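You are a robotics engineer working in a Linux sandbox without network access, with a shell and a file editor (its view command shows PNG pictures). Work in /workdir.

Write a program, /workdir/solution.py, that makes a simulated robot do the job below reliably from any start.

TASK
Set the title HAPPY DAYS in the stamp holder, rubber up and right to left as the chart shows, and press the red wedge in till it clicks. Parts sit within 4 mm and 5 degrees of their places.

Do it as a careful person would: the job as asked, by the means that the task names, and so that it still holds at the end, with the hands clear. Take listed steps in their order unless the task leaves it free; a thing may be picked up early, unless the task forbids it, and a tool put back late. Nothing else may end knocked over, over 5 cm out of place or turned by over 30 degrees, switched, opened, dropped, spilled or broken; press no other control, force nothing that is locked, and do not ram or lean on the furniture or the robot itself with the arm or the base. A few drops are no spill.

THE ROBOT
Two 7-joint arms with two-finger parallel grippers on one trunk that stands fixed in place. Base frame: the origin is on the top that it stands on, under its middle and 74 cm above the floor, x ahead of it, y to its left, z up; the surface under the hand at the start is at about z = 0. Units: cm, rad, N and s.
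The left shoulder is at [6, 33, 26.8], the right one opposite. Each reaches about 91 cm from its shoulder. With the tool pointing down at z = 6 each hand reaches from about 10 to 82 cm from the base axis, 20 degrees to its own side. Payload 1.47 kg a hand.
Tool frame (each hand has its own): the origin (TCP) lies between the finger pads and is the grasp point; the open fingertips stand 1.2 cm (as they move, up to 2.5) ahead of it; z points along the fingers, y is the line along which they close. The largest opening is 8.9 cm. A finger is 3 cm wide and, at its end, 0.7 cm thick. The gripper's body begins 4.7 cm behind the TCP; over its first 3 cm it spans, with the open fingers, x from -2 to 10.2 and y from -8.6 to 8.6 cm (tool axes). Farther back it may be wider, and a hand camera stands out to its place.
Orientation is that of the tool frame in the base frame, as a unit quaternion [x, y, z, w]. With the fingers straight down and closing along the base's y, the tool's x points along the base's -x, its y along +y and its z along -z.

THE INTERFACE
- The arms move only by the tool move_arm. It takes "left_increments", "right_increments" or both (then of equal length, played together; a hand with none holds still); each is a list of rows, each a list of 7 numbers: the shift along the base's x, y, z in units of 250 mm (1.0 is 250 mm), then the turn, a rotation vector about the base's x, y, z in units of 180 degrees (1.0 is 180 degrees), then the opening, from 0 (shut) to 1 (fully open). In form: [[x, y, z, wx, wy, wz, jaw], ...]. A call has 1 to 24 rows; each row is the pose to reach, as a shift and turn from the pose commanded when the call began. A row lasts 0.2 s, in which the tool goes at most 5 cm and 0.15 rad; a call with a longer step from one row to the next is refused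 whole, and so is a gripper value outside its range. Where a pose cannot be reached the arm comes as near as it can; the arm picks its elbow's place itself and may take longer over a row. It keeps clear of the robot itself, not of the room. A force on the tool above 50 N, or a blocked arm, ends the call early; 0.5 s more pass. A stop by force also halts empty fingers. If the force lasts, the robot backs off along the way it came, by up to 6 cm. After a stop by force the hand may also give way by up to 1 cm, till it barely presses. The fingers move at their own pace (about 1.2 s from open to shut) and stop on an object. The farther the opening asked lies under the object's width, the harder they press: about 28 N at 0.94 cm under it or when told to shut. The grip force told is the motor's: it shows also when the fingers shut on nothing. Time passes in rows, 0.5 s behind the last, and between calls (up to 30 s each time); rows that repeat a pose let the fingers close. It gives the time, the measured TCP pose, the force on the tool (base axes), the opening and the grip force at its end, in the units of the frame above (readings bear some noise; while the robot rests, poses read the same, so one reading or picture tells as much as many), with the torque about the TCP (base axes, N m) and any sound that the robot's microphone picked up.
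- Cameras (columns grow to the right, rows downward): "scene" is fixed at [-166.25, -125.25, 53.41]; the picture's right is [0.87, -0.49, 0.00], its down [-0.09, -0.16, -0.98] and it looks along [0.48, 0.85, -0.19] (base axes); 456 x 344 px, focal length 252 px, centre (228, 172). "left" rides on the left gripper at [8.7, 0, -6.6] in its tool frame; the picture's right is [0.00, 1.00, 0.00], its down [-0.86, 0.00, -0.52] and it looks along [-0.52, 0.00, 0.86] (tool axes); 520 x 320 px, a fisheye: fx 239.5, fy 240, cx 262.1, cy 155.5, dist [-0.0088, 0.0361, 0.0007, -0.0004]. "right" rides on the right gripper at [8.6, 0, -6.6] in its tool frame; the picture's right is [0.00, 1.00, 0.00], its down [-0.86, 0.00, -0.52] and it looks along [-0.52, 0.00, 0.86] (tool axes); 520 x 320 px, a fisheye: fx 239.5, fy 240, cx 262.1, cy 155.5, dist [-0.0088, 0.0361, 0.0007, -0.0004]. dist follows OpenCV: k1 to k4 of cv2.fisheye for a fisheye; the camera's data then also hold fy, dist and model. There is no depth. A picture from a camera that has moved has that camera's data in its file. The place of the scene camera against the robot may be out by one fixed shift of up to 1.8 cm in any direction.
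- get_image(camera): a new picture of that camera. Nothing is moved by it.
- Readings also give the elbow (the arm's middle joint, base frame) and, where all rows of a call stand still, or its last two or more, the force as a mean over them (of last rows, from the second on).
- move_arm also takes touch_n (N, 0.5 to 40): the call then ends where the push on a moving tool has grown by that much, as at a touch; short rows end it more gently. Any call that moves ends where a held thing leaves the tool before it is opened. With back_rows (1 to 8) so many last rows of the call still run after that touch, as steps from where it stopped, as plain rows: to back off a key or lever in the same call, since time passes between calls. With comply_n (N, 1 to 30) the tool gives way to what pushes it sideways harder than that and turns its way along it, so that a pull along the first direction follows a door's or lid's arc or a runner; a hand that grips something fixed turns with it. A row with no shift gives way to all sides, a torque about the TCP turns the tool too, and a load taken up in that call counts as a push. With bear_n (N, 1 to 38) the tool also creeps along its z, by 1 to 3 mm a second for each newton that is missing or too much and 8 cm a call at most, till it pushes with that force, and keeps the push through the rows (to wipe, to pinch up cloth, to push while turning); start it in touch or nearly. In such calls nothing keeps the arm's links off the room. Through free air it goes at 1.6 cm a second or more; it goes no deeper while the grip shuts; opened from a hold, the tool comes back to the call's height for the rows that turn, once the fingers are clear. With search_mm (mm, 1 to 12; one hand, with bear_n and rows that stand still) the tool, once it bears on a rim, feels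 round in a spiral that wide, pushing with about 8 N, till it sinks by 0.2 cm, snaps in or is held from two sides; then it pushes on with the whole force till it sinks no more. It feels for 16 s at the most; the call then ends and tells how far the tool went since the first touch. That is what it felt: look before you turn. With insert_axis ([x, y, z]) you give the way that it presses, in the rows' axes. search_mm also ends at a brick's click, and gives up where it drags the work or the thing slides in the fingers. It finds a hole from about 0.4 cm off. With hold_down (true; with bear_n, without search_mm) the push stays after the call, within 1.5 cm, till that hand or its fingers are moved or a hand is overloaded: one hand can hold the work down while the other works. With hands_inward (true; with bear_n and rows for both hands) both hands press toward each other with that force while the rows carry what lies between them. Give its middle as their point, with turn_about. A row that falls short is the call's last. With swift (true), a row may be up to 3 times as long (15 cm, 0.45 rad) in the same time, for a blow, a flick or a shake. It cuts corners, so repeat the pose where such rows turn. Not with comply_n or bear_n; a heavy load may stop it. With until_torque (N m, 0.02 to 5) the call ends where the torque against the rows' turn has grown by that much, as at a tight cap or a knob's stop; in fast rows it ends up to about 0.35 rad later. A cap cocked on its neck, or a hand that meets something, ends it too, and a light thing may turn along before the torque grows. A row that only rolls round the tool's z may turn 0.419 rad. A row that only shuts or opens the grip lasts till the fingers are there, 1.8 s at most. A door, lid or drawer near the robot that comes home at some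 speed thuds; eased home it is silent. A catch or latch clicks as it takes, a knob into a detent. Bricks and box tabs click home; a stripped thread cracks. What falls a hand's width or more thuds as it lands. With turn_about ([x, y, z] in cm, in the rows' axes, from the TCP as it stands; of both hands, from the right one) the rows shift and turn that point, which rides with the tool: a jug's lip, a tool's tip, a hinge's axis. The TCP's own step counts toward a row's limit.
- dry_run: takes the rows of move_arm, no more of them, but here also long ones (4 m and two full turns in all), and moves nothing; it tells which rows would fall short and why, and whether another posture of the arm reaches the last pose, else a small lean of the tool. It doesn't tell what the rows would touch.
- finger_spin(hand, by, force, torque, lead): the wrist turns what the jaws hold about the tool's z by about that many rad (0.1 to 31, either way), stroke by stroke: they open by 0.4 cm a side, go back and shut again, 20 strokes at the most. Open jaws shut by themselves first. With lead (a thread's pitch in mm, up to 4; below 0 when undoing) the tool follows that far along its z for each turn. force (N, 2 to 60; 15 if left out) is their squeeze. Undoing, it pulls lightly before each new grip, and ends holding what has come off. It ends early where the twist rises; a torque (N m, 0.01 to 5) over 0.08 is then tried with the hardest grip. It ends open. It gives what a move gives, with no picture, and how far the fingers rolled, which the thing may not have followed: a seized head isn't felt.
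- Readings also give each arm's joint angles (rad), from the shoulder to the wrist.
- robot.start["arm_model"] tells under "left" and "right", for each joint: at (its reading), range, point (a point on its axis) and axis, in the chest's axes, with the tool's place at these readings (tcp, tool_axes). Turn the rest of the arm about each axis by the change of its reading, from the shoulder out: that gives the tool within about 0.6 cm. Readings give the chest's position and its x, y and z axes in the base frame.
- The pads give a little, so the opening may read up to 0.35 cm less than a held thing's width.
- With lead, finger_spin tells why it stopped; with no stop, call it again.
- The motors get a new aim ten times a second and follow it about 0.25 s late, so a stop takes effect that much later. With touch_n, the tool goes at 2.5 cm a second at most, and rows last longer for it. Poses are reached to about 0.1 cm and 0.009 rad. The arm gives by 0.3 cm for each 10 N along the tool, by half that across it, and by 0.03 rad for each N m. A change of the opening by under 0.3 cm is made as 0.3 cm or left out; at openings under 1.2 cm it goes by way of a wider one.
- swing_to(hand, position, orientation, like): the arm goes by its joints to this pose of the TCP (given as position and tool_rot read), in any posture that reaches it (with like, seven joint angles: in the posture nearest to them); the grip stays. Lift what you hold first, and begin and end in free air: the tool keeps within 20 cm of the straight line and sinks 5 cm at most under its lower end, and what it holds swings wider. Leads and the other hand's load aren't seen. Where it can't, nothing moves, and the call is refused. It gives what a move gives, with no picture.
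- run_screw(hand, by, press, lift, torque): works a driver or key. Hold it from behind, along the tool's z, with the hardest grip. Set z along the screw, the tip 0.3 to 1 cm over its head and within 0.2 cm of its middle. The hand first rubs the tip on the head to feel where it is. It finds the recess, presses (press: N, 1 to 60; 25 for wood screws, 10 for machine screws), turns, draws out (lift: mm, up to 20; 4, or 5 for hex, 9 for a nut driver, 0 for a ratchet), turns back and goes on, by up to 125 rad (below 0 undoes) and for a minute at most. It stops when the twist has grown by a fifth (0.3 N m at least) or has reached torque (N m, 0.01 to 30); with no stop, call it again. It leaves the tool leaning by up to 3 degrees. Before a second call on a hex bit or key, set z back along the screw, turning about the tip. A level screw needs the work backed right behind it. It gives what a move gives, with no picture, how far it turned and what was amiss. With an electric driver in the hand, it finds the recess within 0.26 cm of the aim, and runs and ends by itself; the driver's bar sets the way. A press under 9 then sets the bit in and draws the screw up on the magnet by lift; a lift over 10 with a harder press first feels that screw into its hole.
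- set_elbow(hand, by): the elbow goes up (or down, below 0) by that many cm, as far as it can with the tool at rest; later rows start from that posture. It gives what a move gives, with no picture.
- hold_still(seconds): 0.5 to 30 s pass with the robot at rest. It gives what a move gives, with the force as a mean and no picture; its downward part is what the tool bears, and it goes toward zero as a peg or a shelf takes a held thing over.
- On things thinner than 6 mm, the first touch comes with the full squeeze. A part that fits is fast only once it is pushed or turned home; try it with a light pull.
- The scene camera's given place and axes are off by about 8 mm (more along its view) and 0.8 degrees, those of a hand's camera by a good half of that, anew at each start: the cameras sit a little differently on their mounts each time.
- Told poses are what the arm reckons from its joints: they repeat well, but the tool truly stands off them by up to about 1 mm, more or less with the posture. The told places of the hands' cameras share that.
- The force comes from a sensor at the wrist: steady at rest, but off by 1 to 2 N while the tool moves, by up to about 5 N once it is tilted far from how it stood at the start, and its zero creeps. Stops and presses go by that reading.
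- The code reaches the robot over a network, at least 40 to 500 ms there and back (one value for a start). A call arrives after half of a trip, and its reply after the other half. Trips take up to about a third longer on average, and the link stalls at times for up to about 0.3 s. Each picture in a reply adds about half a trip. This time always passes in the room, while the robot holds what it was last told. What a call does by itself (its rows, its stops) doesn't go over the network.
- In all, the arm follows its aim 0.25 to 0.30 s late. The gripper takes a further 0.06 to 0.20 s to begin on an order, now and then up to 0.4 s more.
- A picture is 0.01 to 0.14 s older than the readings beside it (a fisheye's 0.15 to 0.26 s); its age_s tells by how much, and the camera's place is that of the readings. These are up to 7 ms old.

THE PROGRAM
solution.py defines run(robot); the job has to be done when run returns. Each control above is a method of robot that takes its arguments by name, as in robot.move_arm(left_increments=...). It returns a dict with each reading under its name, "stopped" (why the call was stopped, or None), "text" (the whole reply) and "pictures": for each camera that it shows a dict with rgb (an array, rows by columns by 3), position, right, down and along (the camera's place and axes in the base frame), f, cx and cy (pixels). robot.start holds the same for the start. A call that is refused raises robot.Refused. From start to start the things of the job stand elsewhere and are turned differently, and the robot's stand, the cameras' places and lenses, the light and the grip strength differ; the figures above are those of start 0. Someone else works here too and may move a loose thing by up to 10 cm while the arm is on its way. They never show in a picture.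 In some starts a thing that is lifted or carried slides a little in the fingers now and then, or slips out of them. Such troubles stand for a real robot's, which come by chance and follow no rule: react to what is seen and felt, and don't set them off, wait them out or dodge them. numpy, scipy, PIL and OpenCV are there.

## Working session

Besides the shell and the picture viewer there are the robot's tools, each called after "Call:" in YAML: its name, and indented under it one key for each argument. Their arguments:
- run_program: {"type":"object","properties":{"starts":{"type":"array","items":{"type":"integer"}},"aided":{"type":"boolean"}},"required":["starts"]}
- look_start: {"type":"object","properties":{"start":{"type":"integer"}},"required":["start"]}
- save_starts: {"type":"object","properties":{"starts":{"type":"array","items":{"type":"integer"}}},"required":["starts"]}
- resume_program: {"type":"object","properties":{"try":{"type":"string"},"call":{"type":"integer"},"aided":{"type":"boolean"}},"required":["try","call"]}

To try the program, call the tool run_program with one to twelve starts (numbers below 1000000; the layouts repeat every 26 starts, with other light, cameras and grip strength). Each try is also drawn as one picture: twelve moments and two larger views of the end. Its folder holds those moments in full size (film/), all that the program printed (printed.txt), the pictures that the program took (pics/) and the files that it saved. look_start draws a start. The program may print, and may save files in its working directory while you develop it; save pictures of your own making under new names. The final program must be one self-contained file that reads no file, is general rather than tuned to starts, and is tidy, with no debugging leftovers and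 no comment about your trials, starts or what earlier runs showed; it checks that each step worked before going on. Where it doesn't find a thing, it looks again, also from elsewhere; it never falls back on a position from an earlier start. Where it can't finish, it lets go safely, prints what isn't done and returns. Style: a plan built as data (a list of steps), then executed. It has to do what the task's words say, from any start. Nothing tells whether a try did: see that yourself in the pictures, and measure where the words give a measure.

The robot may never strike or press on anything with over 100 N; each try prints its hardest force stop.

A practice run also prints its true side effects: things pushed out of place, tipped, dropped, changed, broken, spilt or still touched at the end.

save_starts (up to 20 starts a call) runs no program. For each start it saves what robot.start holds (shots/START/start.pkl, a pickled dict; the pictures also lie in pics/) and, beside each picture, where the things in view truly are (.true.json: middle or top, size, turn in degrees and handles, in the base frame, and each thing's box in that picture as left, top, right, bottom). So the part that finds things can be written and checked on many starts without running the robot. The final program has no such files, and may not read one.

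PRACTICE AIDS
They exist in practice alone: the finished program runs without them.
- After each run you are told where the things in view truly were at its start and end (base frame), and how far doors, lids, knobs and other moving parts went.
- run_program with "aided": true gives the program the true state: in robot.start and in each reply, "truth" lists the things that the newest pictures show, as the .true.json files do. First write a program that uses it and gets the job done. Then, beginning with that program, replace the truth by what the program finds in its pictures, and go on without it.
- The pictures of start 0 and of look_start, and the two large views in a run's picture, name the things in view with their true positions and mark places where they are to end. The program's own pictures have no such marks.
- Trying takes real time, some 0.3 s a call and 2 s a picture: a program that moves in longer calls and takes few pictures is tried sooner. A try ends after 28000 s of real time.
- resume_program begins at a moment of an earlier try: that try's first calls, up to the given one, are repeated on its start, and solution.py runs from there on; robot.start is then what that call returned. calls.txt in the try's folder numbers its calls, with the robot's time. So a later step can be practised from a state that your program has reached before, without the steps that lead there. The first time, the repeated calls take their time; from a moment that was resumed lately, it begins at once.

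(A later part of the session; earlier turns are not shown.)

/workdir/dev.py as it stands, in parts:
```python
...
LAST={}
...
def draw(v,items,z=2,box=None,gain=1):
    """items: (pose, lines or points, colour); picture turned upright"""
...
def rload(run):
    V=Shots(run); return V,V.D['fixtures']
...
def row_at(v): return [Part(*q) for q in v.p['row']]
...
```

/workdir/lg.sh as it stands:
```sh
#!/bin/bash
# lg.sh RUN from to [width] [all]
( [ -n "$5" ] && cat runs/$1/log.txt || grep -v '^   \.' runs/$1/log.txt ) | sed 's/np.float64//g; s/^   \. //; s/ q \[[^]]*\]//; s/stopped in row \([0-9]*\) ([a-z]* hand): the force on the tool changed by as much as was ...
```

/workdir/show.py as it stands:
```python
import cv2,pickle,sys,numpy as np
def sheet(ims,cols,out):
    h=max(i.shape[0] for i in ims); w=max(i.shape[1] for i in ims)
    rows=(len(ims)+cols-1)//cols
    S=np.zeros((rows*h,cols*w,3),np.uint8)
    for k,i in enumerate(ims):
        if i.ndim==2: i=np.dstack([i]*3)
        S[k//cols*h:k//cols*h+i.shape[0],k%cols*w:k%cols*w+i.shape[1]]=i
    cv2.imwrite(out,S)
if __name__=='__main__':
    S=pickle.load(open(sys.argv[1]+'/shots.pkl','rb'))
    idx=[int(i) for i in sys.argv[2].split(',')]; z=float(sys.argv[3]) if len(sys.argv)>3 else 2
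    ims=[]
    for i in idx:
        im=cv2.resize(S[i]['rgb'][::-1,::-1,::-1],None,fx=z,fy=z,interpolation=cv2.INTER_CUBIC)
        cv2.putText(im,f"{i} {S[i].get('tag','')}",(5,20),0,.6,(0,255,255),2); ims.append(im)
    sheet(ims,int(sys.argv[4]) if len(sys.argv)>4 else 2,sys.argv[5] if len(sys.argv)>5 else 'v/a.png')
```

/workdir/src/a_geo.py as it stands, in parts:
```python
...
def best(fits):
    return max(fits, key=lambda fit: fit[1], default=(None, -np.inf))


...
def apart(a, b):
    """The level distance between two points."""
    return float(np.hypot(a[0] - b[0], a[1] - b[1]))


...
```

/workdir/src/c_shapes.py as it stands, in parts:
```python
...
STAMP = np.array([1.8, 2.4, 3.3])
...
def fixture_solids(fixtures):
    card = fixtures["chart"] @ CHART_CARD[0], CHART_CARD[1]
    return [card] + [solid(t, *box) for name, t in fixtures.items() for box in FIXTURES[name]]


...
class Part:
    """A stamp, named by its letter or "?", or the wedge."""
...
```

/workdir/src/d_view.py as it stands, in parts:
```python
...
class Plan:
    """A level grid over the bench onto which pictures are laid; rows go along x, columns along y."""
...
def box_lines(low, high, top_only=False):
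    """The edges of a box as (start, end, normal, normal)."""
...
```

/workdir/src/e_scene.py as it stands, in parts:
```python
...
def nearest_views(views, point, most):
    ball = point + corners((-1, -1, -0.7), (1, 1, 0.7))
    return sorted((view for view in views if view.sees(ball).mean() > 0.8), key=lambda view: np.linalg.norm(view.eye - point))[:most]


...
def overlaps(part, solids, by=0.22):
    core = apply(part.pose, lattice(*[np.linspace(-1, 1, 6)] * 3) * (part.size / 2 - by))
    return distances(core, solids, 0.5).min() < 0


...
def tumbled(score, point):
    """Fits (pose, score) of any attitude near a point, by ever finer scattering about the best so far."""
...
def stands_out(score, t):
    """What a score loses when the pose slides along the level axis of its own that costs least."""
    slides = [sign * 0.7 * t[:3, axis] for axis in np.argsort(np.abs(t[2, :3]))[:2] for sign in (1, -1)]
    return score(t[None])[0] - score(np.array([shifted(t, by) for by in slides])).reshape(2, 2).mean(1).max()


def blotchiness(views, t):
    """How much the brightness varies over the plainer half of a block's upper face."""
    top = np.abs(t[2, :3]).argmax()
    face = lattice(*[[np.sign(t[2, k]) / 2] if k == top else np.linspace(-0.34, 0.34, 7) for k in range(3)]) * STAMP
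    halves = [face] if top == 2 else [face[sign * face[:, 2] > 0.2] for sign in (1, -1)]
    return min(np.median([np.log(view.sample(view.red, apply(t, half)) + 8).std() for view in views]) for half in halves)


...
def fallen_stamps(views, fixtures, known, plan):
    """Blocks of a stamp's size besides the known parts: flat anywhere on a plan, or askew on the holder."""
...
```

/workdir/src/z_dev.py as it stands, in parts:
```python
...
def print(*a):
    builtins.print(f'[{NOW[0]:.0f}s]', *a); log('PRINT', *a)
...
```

```bash
cd /workdir && ./lg.sh 022_start72 350 372 110 all; ./lg.sh 022_start72 380 990 420 | grep 'bench\|noted\|PICK' | sed "s/('[BVRO]', [^)]*), //g; s/('wedge', [^)]*), //; s/\[(\[.*//" | cut -c1-190 | head -16; cat > t49.py <<'E'
from dev import *
V,F=rload('022_start72')
for k in (35,36,37,40,45,50,60,70,80): print(k,[(t['centre'],t['yaw'],t['tilt']) for t in V[k].truth if t['name']=='letter a stamp'])
E
python3 t49.py;  ./lg.sh 022_start74 340 391 170
```

```text
[351s #35] travel r [-1.74, -67.23, 25.27] F [-0.2, -0.2, -0.1] w 3.49  
[353s #35] travel r [28.51, -59.82, 23.9] F [-0.2, 0.0, -0.1] w 3.49  
[356s #35] travel r [41.05, -31.55, 22.39] F [-0.2, 0.0, -0.2] w 3.49  
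[358s #35] travel r [26.0, -4.43, 20.96] F [-0.1, 0.1, -0.1] w 3.49  
[360s #35] travel r [17.78, 19.39, 8.3] F [-0.2, -0.1, -0.1] w 3.49  
[360s #36] confirm A 0.97
[360s #36] hover [-0.06  0.07  0.  ] 1.4 [('TRUE', 'letter a stamp', [0.03, -0.03, -0.05], 0, 0)]
[364s #36] glide r [17.82, 19.49, 4.4] F [-0.2, 0.0, 0.0] w 3.49  
[365s #36] set_jaws r [17.81, 19.59, 4.43] F [-0.2, 0.0, 0.2] w 2.4  
[367s #36] glide r [17.79, 19.52, 10.09] F [-0.2, 0.0, -0.3] w 2.4  
[371s #36] travel r [30.43, 3.35, 11.76] F [-0.1, 0.0, -0.1] w 0.0 stopped (right hand): the held thing left t
[371s #36] PRINT A: it slipped out of the fingers

[381s #39] noted [('B', [32.48, 14.07, 3.05], -87, 1.0, 1, 1)] 
[442s #49] bench [('S', [27.3, -20.4, 3.0], 1), ('Y', [32.5, 25.0, 3.0], 1), ('R', [39.5, -21.0, 3.0], 1)] [30.53 -1.99] Counter({'A': 1})
[507s #61] bench [('Y', [32.6, 24.9, 3.0], 1), ('S', [27.2, -20.4, 3.0], 1), ('?', [43.2, 1.5, 3.1], 0)] [30.53 -1.99] Counter({'A': 1})
[546s #64] noted [] 
[608s #74] bench [('Y', [32.5, 25.0, 3.0], 1), ('S', [27.3, -20.4, 3.0], 1), ('R', [39.5, -21.0, 3.0], 1)] [30.53 -1.99] Counter({'A': 1})
[671s #86] bench [('Y', [32.6, 25.0, 3.0], 1), ('S', [27.2, -20.4, 3.0], 1), ('?', [43.2, 1.4, 3.0], 0)] [30.53 -1.99] Counter({'A': 1})
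[709s #89] noted [('?', [43.27, 1.49, 2.88], 88, 0.19, 1, 1)] 
[709s #89] PICK ? right [43.27  1.49  2.88] w 1.8 open 3.0 pitch -11 goal [26.6 16.   2.6]
[752s #93] noted [('A', [26.53, 16.06, 2.6], -92, 0.0, 1, 1)] 
[752s #93] PICK A right [26.53 16.06  2.6 ] w 1.8 open 3.0 pitch -22 goal [ 38.6 -28.    3.1]
[792s #97] noted [('A', [38.63, -28.03, 3.05], -2, 1.0, 1, 1)]  []
[792s #97] PICK A right [ 38.63 -28.03   3.05] w 2.4 open 3.6 pitch 0 goal [30.5  2.4  4.2]
[825s #100] PICK Y right [32.56 24.95  3.05] w 2.4 open 3.6 pitch 0 goal [30.5  4.2  4.2]
[856s #103] PICK S right [ 27.24 -20.44   3.05] w 2.4 open 3.6 pitch 0 goal [30.5  6.   4.2]
[906s #110] noted [('wedge', [35.55, 29.18, 2.95], 12, 1.0, 1, 1)]  [1.33, 0.91, 0.92, 0.86, 0.46, 0.47]
[906s #110] PICK wedge left [35.55 29.18  2.95] w 2.3 open 3.5 pitch 0 goal [30.5  7.   4.1]
35 [([30.6, -9.1, 4.2], -90.0, 0), ([17.3, 20.1, 1.6], 128.0, 0)]
36 [([30.6, -9.1, 4.2], -90.0, 0), ([17.3, 20.1, 1.6], 128.0, 0)]
37 [([30.6, -9.1, 4.2], -90.0, 0), ([43.2, 1.4, 2.8], -91.0, 81)]
40 [([30.6, -9.1, 4.2], -90.0, 0), ([43.2, 1.4, 2.8], -91.0, 81)]
45 [([30.6, -9.1, 4.2], -90.0, 0), ([43.2, 1.4, 2.8], -91.0, 81)]
50 [([30.6, -9.1, 4.2], -90.0, 0), ([43.2, 1.4, 2.8], -91.0, 81)]
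60 [([30.6, -9.1, 4.2], -90.0, 0), ([43.2, 1.4, 2.8], -91.0, 81)]
70 [([30.6, -9.1, 4.2], -90.0, 0), ([43.2, 1.4, 2.8], -91.0, 81)]
80 [([30.6, -9.1, 4.2], -90.0, 0), ([43.2, 1.4, 2.8], -91.0, 81)]
[348s #39] lowered 0.09 push -0.0 0.4 at 25.53
[355s #40] after [0.14 0.05 0.  ] [('TRUE', 'letter d stamp', [0.08, -0.0, 0.0], 0, 0)]
[355s #40] STEP set A as number 8
[355s #40] PICK A right [15.7  21.22  3.05] w 2.4 open 3.6 pitch 0 goal [25.4  7.3  4.2]
[390s #44] noted [('B', [27.37, 18.95, 3.05], -86, 1.0, 1, 1), ('A', [23.77, 17.53, 3.05], 91, 1.0, 1, 1), ('V', [20.41, 29.95, 3.05], -90, 1.0, 1, 1)] [([-0.69, 0.76], '
[390s #44] PRINT A: it is no longer where it was seen
[390s #44] PICK A right [19.57 19.34  3.05] w 1.8 open 3.0 pitch 0 goal [ 23.4 -15.    3. ]
```

```bash
cd /workdir && cat > t50.py <<'E'
from dev import *
V,F=rload('022_start72'); c=np.array([43.2,1.4,2.8]); ims=[]; L=box_lines(-STAMP/2,STAMP/2)
for a,b in ((37,40),(40,50),(50,62),(62,65),(87,90)):
    W=V[a:b]; LAST.clear(); P=fallen_stamps(W,F,row_at(W[0]),Plan(c-5,c+5,.2))
    q=[q for q in LAST.get('fall',[]) if apart(q[0][:3,3],c)<1]
    print(a,[(p.name,p.at) for p in P],[(x[0][:3,3],np.round(x[1:4],2)) for x in q])
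    near=nearest_views(W,c,4); sc=partial(block_score,near); t,v=best(tumbled(sc,c)); print('   ',len(near),t[:3,3],t[2,:3],round(v,2),round(stands_out(sc,t),2),round(blotchiness(near,t),2),overlaps(Part('?',t),fixture_solids(F)))
    if b-a==3: ims+=[draw(v,[(t,L,(0,255,255))],3,(c,300,220)) for v in W]
cv2.imwrite('o.png',np.vstack([np.hstack(ims[k:k+3]) for k in (0,3,6)]))
E
export OMP_NUM_THREADS=1; python3 t50.py
```

```text
37 [('?', array([43.19,  1.54,  2.92]))] [(array([43.01,  1.5 ,  2.6 ]), array([0.44, 0.18, 0.03])), (array([43.49,  1.5 ,  3.05]), array([0.34, 0.11, 0.21])), (array([42.83,  1.21,  2.3 ]), array([0.24, 0.05, 0.33]))]
    3 [43.2   1.53  2.91] [-0.01 -0.99  0.14] 0.51 0.24 0.02 False
40 [] [(array([43.1 ,  1.62,  2.6 ]), array([0.34, 0.11, 0.11])), (array([43.26,  1.36,  2.3 ]), array([ 0.26, -0.  ,  0.25])), (array([43.67,  0.55,  2.6 ]), array([0.2 , 0.04, 0.16])), (array([42.26,  1.52,  3.05]), array([0.16, 0.04, 0.44])), (array([43.67,  1.27,  3.05]), array([0.19, 0.04, 0.18]))]
    4 [43.07  1.44  2.99] [-0.02 -0.98 -0.19] 0.44 0.21 0.04 False
50 [('?', array([43.27,  1.4 ,  3.01]))] [(array([43.12,  1.52,  2.6 ]), array([0.38, 0.16, 0.04])), (array([43.74,  1.54,  3.05]), array([0.24, 0.05, 0.19])), (array([42.56,  1.55,  3.05]), array([0.28, 0.08, 0.21]))]
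    4 [43.12  1.4   3.  ] [-0.02 -0.98 -0.2 ] 0.49 0.18 0.02 False
62 [('?', array([43.24,  1.49,  2.9 ]))] [(array([43.  ,  1.67,  2.6 ]), array([0.43, 0.18, 0.01])), (array([42.99,  0.95,  3.05]), array([0.23, 0.06, 0.21])), (array([43.55,  1.01,  3.05]), array([0.24, 0.06, 0.19]))]
    2 [43.25  1.49  2.89] [-0.03 -0.98  0.18] 0.54 0.23 0.01 False
87 [('?', array([43.27,  1.46,  2.89]))] [(array([42.96,  1.62,  2.6 ]), array([0.42, 0.18, 0.01])), (array([42.78,  0.87,  3.05]), array([0.22, 0.07, 0.23])), (array([43.58,  1.05,  3.05]), array([0.22, 0.05, 0.2 ]))]
    2 [43.27  1.47  2.88] [0.01 0.98 0.18] 0.53 0.23 0.01 False
```

View /workdir/o.png

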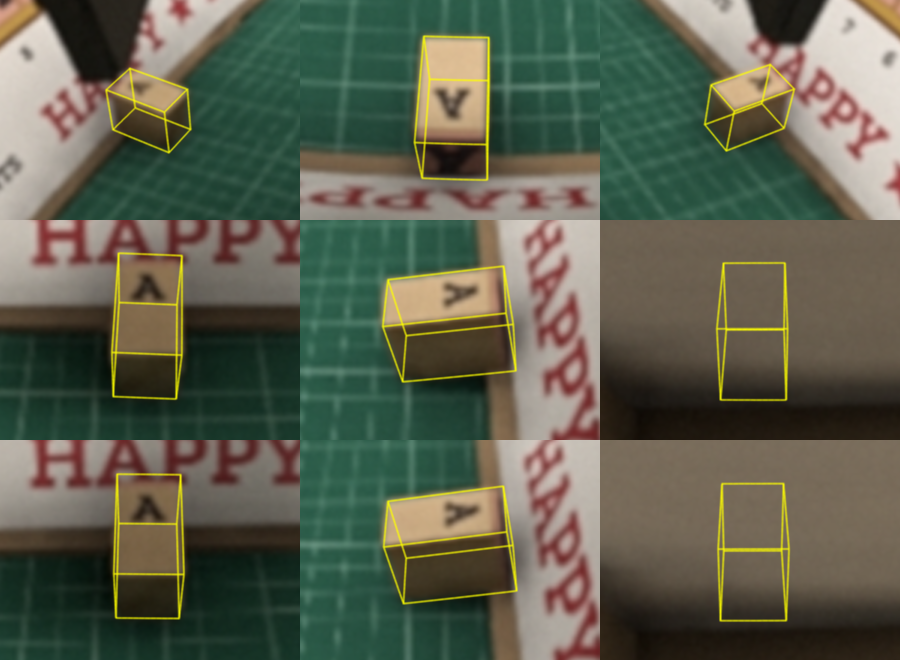

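```bash
cd /workdir && ls && wc -l src/*.py && cat build.py && cat src/h_job.py
```

```text
build.py
cache
dev.py
ed.py
ex1.py
exp_drop.py
exp_park.py
g0.pkl
lg.sh
mkglyph.py
o.png
o1.txt
o2.txt
p1.py
p2.py
p3.py
p4.py
p5.py
p6.py
pics
rep.py
runs
shots
show.py
solution.py
src
src_bak_019
start0
t1.py
t10.py
t11.py
t12.py
t13.py
t14.py
t15.py
t2.py
t20.py
t21.py
t22.py
t23.py
t24.py
t25.py
t26.py
t27.py
t28.py
t29.py
t3.py
t30.py
t31.py
t32.py
t33.py
t34.py
t35.py
t36.py
t37.py
t38.py
t39.py
t4.py
t40.py
t41.py
t42.py
t43.py
t44.py
t45.py
t46.py
t47.py
t48.py
t49.py
t5.py
t50.py
t6.py
t7.py
t8.py
t9.py
tab.py
v
   175 src/a_geo.py
     1 src/armmodel.py
    58 src/b_kin.py
    34 src/c_glyphs.py
   107 src/c_shapes.py
   314 src/d_view.py
   401 src/e_scene.py
   238 src/f_plan.py
   132 src/g_rig.py
   420 src/h_job.py
    57 src/mech.py
    52 src/mech2.py
    44 src/xlib.py
    62 src/xlib2.py
    27 src/z_dev.py
  2122 total
import sys
s=''.join(open(f'/workdir/src/{f}.py').read().rstrip('\n').lstrip('\n')+'\n\n\n' for f in ['a_geo','b_kin','c_shapes','c_glyphs','d_view','e_scene','f_plan','g_rig','h_job']).rstrip('\n')+'\n'
if 'final' in sys.argv: s=''.join(l for l in s.splitlines(True) if '#DEV' not in l)
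else: s+=open('/workdir/src/z_dev.py').read()
compile(s,'solution.py','exec'); open('/workdir/solution.py','w').write(s); print(len(s.splitlines()),'lines')


# ----------------------------------------------------------------- the job

# Where the left hand looks for an overview (x, y, distance, yaw, pitch); the right hand mirrors it.
OVERVIEWS = (
    ((31, 33, 31, -50, 20), (29, 14, 29, -90, 5), (26, 24, 31, 180, 10),
     (29, 38, 29, 85, 5), (31, 24, 31, 15, 20), (28, 4, 30, 0, 25)),
    ((40, 32, 31, -70, 5), (22, 6, 30, -130, 0), (18, 22, 31, 150, 0),
     (32, 46, 31, 60, 10), (38, 18, 31, -20, 15), (24, 2, 30, 170, 15)),
)
TRIES = 50


class Job:
    """The steps of the plan; each one checks its outcome and goes on until that is right."""

    def __init__(self, robot):
        self.rig = Rig(robot)
        self.bench = self.rig.bench
        self.overviews = list(8 * OVERVIEWS)
        self.felt_off = dict.fromkeys(HANDS, 0.0)  # how far beside its seen place each hand has felt the channel

    # -- looking

    def survey(self):
        """Look over the whole bench, and again from elsewhere if something is missing."""
        views = []
        for _ in OVERVIEWS:
            if not self.overviews:
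                raise Unfinished("a part was not found, or not where it can be gripped")
            views += self.overview(self.overviews.pop(0))
            if self.read_bench(views):
                return
        if self.bench.fixtures is None:
            raise Unfinished("the board with the holder was not found")

    def overview(self, looks):
        rig, views = self.rig, []
        for hand in sorted(HANDS, key=lambda hand: hand != rig.active):
            rig.use(hand)
            rig.set_jaws(OPEN)
            side = 1 if hand == "left" else -1
            for x, y, distance, yaw, pitch in looks:
                with contextlib.suppress(Setback):
                    rig.travel(view_pose((x, side * y, 2), distance, side * yaw, pitch))
                    views.append(rig.look())
        return views

    def read_bench(self, views):
        """Find everything in the views; tells whether all that is still needed was found."""
        rig, bench = self.rig, self.bench
        if bench.fixtures is None:
            rig.mounts = fit_mounts(views) or {}
            for view in views:
                view.remount(rig.mounts.get(view.hand))
            bench.fixtures = find_fixtures(views) if rig.mounts else None
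            if bench.fixtures is None:
                return False
        for view in views:
            view.screens = fixture_solids(bench.fixtures)[:1]
        area = Plan((2, -64), (60, 64), 0.2)
        bench.parts = self.loose(find_wedge(views, bench.fixtures, area) + upright_stamps(views, bench.fixtures))
        missing = Counter(ROW[len(bench.row):]) - Counter(part.name for part in bench.parts)
        fallen = fallen_stamps(views, bench.fixtures, bench.parts + bench.row, area) if missing else []
        bench.parts += fallen
        log("bench", [(p.name, p.at.round(1).tolist(), int(p.sure)) for p in bench.parts], bench.fixtures["holder"][:2, 3], missing)  #DEV
        return "wedge" not in missing and len(fallen) >= sum(missing.values())

    def loose(self, parts):
        return thinned([(0, part) for part in parts], self.bench.row)

    def views_of(self, point, distance, yaws):
        views = []
        for yaw in yaws:
            found = self.bench.viewpoint(point, distance, yaw, self.rig.active)
            if found and all(np.linalg.norm(found[1] - view.tool) > 2 for view in views):
                with contextlib.suppress(Setback):
                    self.rig.use(found[0])
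                    self.rig.travel(found[1])
                    if self.rig.width() < OPEN - 1:
                        self.rig.set_jaws(OPEN)
                    views.append(self.rig.look())
        return views

    def inspect(self, part):
        """Look closely at a part from the sides that show its way round, and note what stands there."""
        bench = self.bench
        toward = heading(part.pose[:3, int(part.name == "wedge")] if abs(part.pose[2, 2]) > 0.7 else part.pose[:3, 2])
        sides = (0, 180) if part.upright and part.name in OUTLINES else (0, 90, 180)
        views = self.views_of(part.at, 20, [toward + side for side in sides])
        if len(views) < 2:
            views += self.views_of(part.at, 24, [toward - 90, toward + 90])
        part.checked = True
        if len(views) < 2:
            return
        bench.parts.remove(part)
        self.note(views, part.at, 4.0)
        seen = next((other for other in bench.parts if apart(other.at, part.at) < 1.2), None)
        if seen is None and part.name != "?":
            self.look_around(part.at)
        elif seen and seen.upright and seen.name in TITLE:
            agreement = seen.pose[:3, 0] @ part.pose[:3, 0]
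            seen.add_lead(part.lead * agreement if seen.name == part.name and abs(agreement) > 0.96 else 0)
            self.tell_way_round(seen)

    def tell_way_round(self, part):
        """Look at a nearly symmetric letter from more and more sides till it is clear where its head is."""
        for side in (20, -20, 40, -40):
            if part.lead < 0.0035:
                toward = heading(part.pose[:3, 0]) + side
                for view in self.views_of(part.at, 17, (toward + 180, toward)):
                    part.add_lead(lead_of([view], part) / 2)
                log("way round", round(heading(part.pose[:3, 0])), round(part.lead, 4), versus(part.name, part.pose))  #DEV

    def note(self, views, centre, reach):
        """Bring the known parts around a point up to date from views of it."""
        bench, area = self.bench, Plan(centre - reach, centre + reach, 0.2)
        seen = [part for part in upright_stamps(views, bench.fixtures) if apart(part.at, centre) < reach + 9]
        seen = self.loose(find_wedge(views, bench.fixtures, area) + seen)
        if all(apart(part.at, centre) > 1.2 for part in seen):
            seen += fallen_stamps(views, bench.fixtures, seen + bench.row, area)
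        for part in seen:
            part.checked = part.checked or apart(part.at, centre) < 1.2
        log("noted", [(p.name, p.at.round(2).tolist(), round(heading(p.pose[:3, 0])), round(p.pose[2, 2], 2), int(p.sure), int(p.checked)) for p in seen if apart(p.at, centre) < reach + 1], LAST.pop('read', ''), LAST.pop('wedge', ''))  #DEV
        bench.merge(seen)

    def look_around(self, point):
        """Search near where a part was last known."""
        self.note(self.views_of((*point[:2], 2), 28, (-70, 180, 70)), point, 13.0)

    # -- setting a part

    def fill_row(self, count):
        """Set parts till the row holds so many."""
        row = self.bench.row
        for _ in range(TRIES * (count - len(row))):
            name = ROW[len(row)]
            try:
                self.advance(name)
            except Setback as trouble:
                print(f"{name}: {trouble}")
                self.recover()
            if len(row) == count:
                return
        if len(row) < count:
            raise Unfinished(f"{ROW[len(row)]} could not be set")

    def advance(self, name):
        """Do the next useful thing for a part: find it, inspect it, free it, stand it up or set it."""
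        bench, active = self.bench, self.rig.active
        wanted = [part for part in bench.parts if part.name == name]
        unread = [part for part in bench.parts if part.name == "?" and name != "wedge"]
        parts = bench.in_the_way() or wanted or unread
        if not parts:
            return self.survey()
        for move in (bench.to_row(part, active) for part in parts if part.checked and part.name == name):
            if move:
                return self.put_in_row(move)
        parts.sort(key=lambda part: not part.upright)
        to_come = (*ROW[len(bench.row):], "?")
        crowding = [other for other in bench.parts if other not in parts and other.name in to_come and apart(other.at, parts[0].at) < 9]
        for part in parts + crowding:
            if not part.checked:
                return self.inspect(part)
            move = bench.to_spot(part, active)
            if move:
                return self.put_aside(move)
        return self.survey()

    def pick_up(self, move):
        """Check from just above that the part is still there, then grip and lift it."""
        rig, bench, part = self.rig, self.bench, move.part
        log("PICK", part.name, move.hand, part.at.round(2), "w", move.width, "open", round(move.opening, 1), "pitch", round(np.degrees(np.arcsin(move.pick[2, 0]))), "goal", move.goal[:3, 3].round(1))  #DEV
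        rig.use(move.hand)
        if abs(rig.width() - move.opening) > 0.2:
            rig.set_jaws(move.opening)
        rig.travel(shifted(move.pick, HOVER * UP))
        view = rig.look()
        t = confirmed(view, part)
        bench.parts.remove(part)
        bench.merge([other for other in self.loose(upright_stamps([view], bench.fixtures))
                     if apart(other.at, part.at) < 12 and (t is None or apart(other.at, part.at) > 1.5)])
        if t is None:
            self.look_around(part.at)
            raise Setback("it is no longer where it was seen")
        log("hover", (t[:3, 3] - part.at).round(2), round(np.degrees(angle_of(t[:3, :3] @ part.pose[:3, :3].T)[2]), 1), versus(part.name, t))  #DEV
        if part.upright or apart(t[:3, 3], part.at) > 0.3:
            move.pick, part.pose = t @ inv(part.pose) @ move.pick, t
        bench.parts.append(part)
        if bench.room(move.pick, move.opening, bench.solids(part)) < -0.08:
            raise Setback("there is no room for the fingers")
        if not rig.in_reach(move.pick) or rig.glide(move.pick, 0.5, touch_n=4):
            bench.barred.append((move.hand, move.pick))
            part.checked = False
            raise Setback("the fingers did not get down beside it")
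        rig.set_jaws(0)
        if abs(rig.width() - move.width) > 0.4:
            part.checked = False
            rig.set_jaws(move.opening)
            raise Setback("the grip missed")
        bench.parts.remove(part)
        rig.load = replace(part, pose=inv(move.pick) @ part.pose, checked=False)
        rig.rise(max(HOVER, MAT_Z + STAMP[2] + 1.0 - part.corners[:, 2].min()))
        self.check_grip(move)

    def check_grip(self, move):
        if abs(self.rig.width() - move.width) > 0.6:
            raise Setback("it slipped out of the fingers")

    def held(self):
        return replace(self.rig.load, pose=self.rig.tool() @ self.rig.load.pose)

    def measure_load(self):
        """See how the held part sits in the fingers now."""
        part = self.held()
        t, fit = held_pose(self.rig.look(), part)
        log("held", (t[:3, 3] - part.at).round(2), round(np.degrees(angle_of(t[:3, :3] @ part.pose[:3, :3].T) @ self.rig.tool()[:3, 1]), 1), round(fit, 2), versus(part.name, part.pose))  #DEV
        moved = np.linalg.norm(t[:3, 3] - part.at) > 0.2 or np.linalg.norm(angle_of(t[:3, :3] @ part.pose[:3, :3].T)) > 0.09
        if moved and fit > 0.85:
            self.rig.load.pose = inv(self.rig.tool()) @ t

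    def let_go(self, opening):
        """Open the fingers and rise; gives the part as it was left."""
        part, self.rig.load = self.held(), None
        self.rig.set_jaws(opening)
        self.rig.rise(HOVER + 0.5)
        return part

    def put_aside(self, move):
        self.pick_up(move)
        self.bench.vacated.append(move.part.pose)
        self.set_down(move)

    def set_down(self, move):
        """Lower the held part onto its free place till it touches."""
        rig = self.rig
        rig.travel(shifted(move.place, HOVER * UP))
        self.check_grip(move)
        if rig.load.name != "?":
            self.measure_load()
        place = move.goal @ inv(rig.load.pose)
        if not (self.bench.fits(place, move.opening, self.bench.solids()) and self.bench.workable(move.hand, place)):
            place = move.place
        rig.glide(shifted(place, -0.3 * UP), 0.3, touch_n=3)
        self.check_grip(move)
        if rig.tool()[2, 3] - place[2, 3] > 1.1:
            self.bench.parts.append(Part("?", move.goal, False))
            raise Setback("something is in the way on the free place")
        part = self.let_go(move.width + 1.4)
        part.pose = move.goal
        self.bench.parts.append(part)

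    def put_in_row(self, move):
        """Lower a part into the channel, slide it home, let go and see that it stands in its place."""
        rig, bench = self.rig, self.bench
        slot = slot_pose(bench.fixtures["holder"], len(bench.row))
        self.pick_up(move)
        rig.travel(shifted(move.place, (STAMP[2] + 1.6) * UP))
        rig.sounds.clear()
        self.lower_in(move)
        self.slide_home(move, slot)
        part = self.let_go(move.width + 1.4)
        t = confirmed(rig.look(), Part(part.name, slot))
        log("after", t is not None and apply(inv(slot), t[:3, 3]).round(2), versus(part.name, slot))  #DEV
        if t is None or not in_place(t, slot):
            bench.parts.append(part)
            raise Setback("it doesn't stand in its place")
        bench.row.append(Part(part.name, slot))

    def lower_in(self, move):
        """Go down between the rails by touch; where the part lands on something, try again a little aside."""
        rig = self.rig
        for along, across in ((0, 0), (0, -0.15), (0, 0.15), (-0.2, 0), (0.12, 0), (0, -0.3), (0, 0.3)):
            self.check_grip(move)
            self.measure_load()
            place = move.goal @ pose((along, self.felt_off[move.hand] + across, 0)) @ inv(rig.load.pose)
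            if self.bench.room(place, move.opening, self.bench.solids()) < -0.1:
                raise Setback("it has slid too far in the fingers")
            above = raised(place, rig.tool()[2, 3])
            rig.glide(above)
            if self.feel_down(place, move.goal[:3, 1]):
                self.felt_off[move.hand] = float(np.clip(apply(inv(move.goal), self.held().at)[1], -0.4, 0.4))
                return self.check_grip(move)
            rig.glide(above, 1.5)
        self.bench.parts.append(Part("?", move.goal, False))
        raise Setback("it doesn't go in between the rails")

    def feel_down(self, place, across):
        """Lower the tool, giving way to a rail's edge that pushes it aside; tells whether it got down."""
        rig = self.rig
        free = rig.force()
        for _ in range(4):
            rig.glide(shifted(place, -0.4 * UP), 0.25, touch_n=5)
            short = rig.tool()[2, 3] - place[2, 3]
            force = rig.force(0.15 * (short > 0.7)) - free
            push = force @ across
            log("lowered", round(short, 2), "push", round(push, 1), round(force[2], 1), "at", round(rig.tool()[0, 3], 2))  #DEV
            if short < 0.7:
                rig.glide(shifted(rig.tool(), 0.1 * UP + np.clip(0.02 * push, -0.1, 0.1) * across))
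                return True
            if abs(push) > 0.7:
                place = shifted(place, 0.1 * np.sign(push) * across)
                rig.glide(shifted(place, (short + 0.2) * UP))
            elif force[2] > 1.2:
                break
        return False

    def slide_home(self, move, slot):
        """Slide a stamp up to its neighbour, or the wedge up to the holder's red end."""
        rig, along = self.rig, unit(slot[:3, 3] - move.goal[:3, 3])
        for force, slack in ((3, -0.3), (4, 0.16), (6, 0.24)):
            to_go = (slot[:3, 3] - self.held().at) @ along
            if to_go > slack:
                rig.glide(shifted(rig.tool(), (to_go + 0.6) * along), 0.08, touch_n=force)
        self.check_grip(move)

    def recover(self):
        """After a setback: get clear, and put down or look for what was being carried."""
        rig, bench = self.rig, self.bench
        lost = self.held() if rig.load and rig.width() < 0.8 else None
        if lost:
            rig.load = None
        if rig.tool()[2, 3] < 11.5:
            rig.glide(raised(rig.tool(), 12), 1.5)
        if lost:
            self.look_around(lost.at)
        for _ in range(3):
            if rig.load:
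                part = self.held()
                move = Move(rig.active, part, rig.tool(), rig.width(), rig.width() + 1.2)
                if rig.width() < 0.8:
                    rig.load = None
                elif bench.aim(move, bench.spots(part, squared(part.pose[:3, :3]))):
                    with contextlib.suppress(Setback):
                        self.set_down(move)
        if rig.load:
            raise Unfinished("no place was found to put the held part down")

    # -- finishing

    def misplaced(self):
        """The parts of the row that several looks don't show in their places."""
        unseen = list(self.bench.row)
        for distance, yaw in ((20, 0), (20, 0), (18, 25), (22, -25)):
            if unseen:
                for view in self.views_of(np.mean([part.at for part in unseen[:6]], 0), distance, [yaw]):
                    seen = [(part, confirmed(view, part)) for part in unseen]
                    log("row", [(part.name, t is not None and apply(inv(part.pose), t[:3, 3]).round(2).tolist()[:2]) for part, t in seen])  #DEV
                    unseen = [part for part, t in seen if t is None or not in_place(t, part.pose)]
        return unseen

    def check_title(self):
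        """See that every stamp stands in its place, and set them again from the first that doesn't."""
        row = self.bench.row
        for _ in range(3):
            wrong = self.misplaced()
            if not wrong:
                return
            del row[row.index(wrong[0]):]
            self.look_around(self.bench.fixtures["holder"][:3, 3])
            self.fill_row(len(TITLE))
        raise Unfinished("the title was not seen to stand right")

    def check_locked(self):
        wrong = self.misplaced()
        if wrong:
            raise Unfinished("not seen in place: " + " ".join(part.name for part in wrong))

    def press_wedge(self):
        """Press on the wedge with shut fingers, a little harder each time, till it clicks."""
        rig, bench, wedge = self.rig, self.bench, self.bench.row[-1]
        touches = [wedge.pose @ pose((-0.1, 0, WEDGE[2] / 2 + tip_ahead(0)), tool_rot(yaw)) for yaw in (90, -90)]
        for hand, touch in itertools.product(sorted(HANDS, key=lambda hand: hand != rig.active), touches):
            if bench.fits(shifted(touch, 0.6 * UP), 0, bench.solids()) and bench.workable(hand, touch):
                rig.use(hand)
                rig.travel(shifted(touch, HOVER * UP))
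                rig.set_jaws(0)
                rig.glide(shifted(touch, -0.5 * UP), 0.25, touch_n=3)
                for force in (14, 18, 23):
                    rig.glide(shifted(touch, -1.3 * UP), 0.07, touch_n=force)
                    seated = rig.tool()[2, 3] - touch[2, 3] < 0.3
                    clicked = any(word in sound for sound in rig.sounds for word in ("snap", "click"))
                    rig.rise(HOVER if clicked and seated else 0.4)
                    if clicked and seated:
                        return
                rig.rise(HOVER)
        raise Unfinished("the wedge was not heard to click")

    def withdraw(self):
        """Leave the working hand open, empty and well above the bench."""
        rig = self.rig
        if rig.load:
            rig.glide(shifted(rig.tool(), -self.held().corners[:, 2].min() * UP), 0.5, touch_n=3)
            self.let_go(rig.width() + 1.4)
        rig.glide(raised(rig.tool(), 24))
        rig.set_jaws(OPEN)


# Each step: what it achieves, the method that does it, and that method's arguments.
PLAN = [
    ("find the holder and the parts", Job.survey, ()),
    *[(f"set {letter} as number {number}", Job.fill_row, (number,)) for number, letter in enumerate(TITLE, 1)],
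    ("check the title", Job.check_title, ()),
    ("put the wedge in behind the title", Job.fill_row, (len(ROW),)),
    ("press the wedge in till it clicks", Job.press_wedge, ()),
    ("check the locked row", Job.check_locked, ()),
]


def run(robot):
    job = Job(robot)
    for number, (_, step, arguments) in enumerate(PLAN):
        log("STEP", _)  #DEV
        try:
            step(job, *arguments)
        except (Unfinished, Setback, robot.Refused) as trouble:
            print(f"Stopped: {trouble}. Not done: " + "; ".join(aim for aim, _, _ in PLAN[number:]))
            break
    job.withdraw()
```

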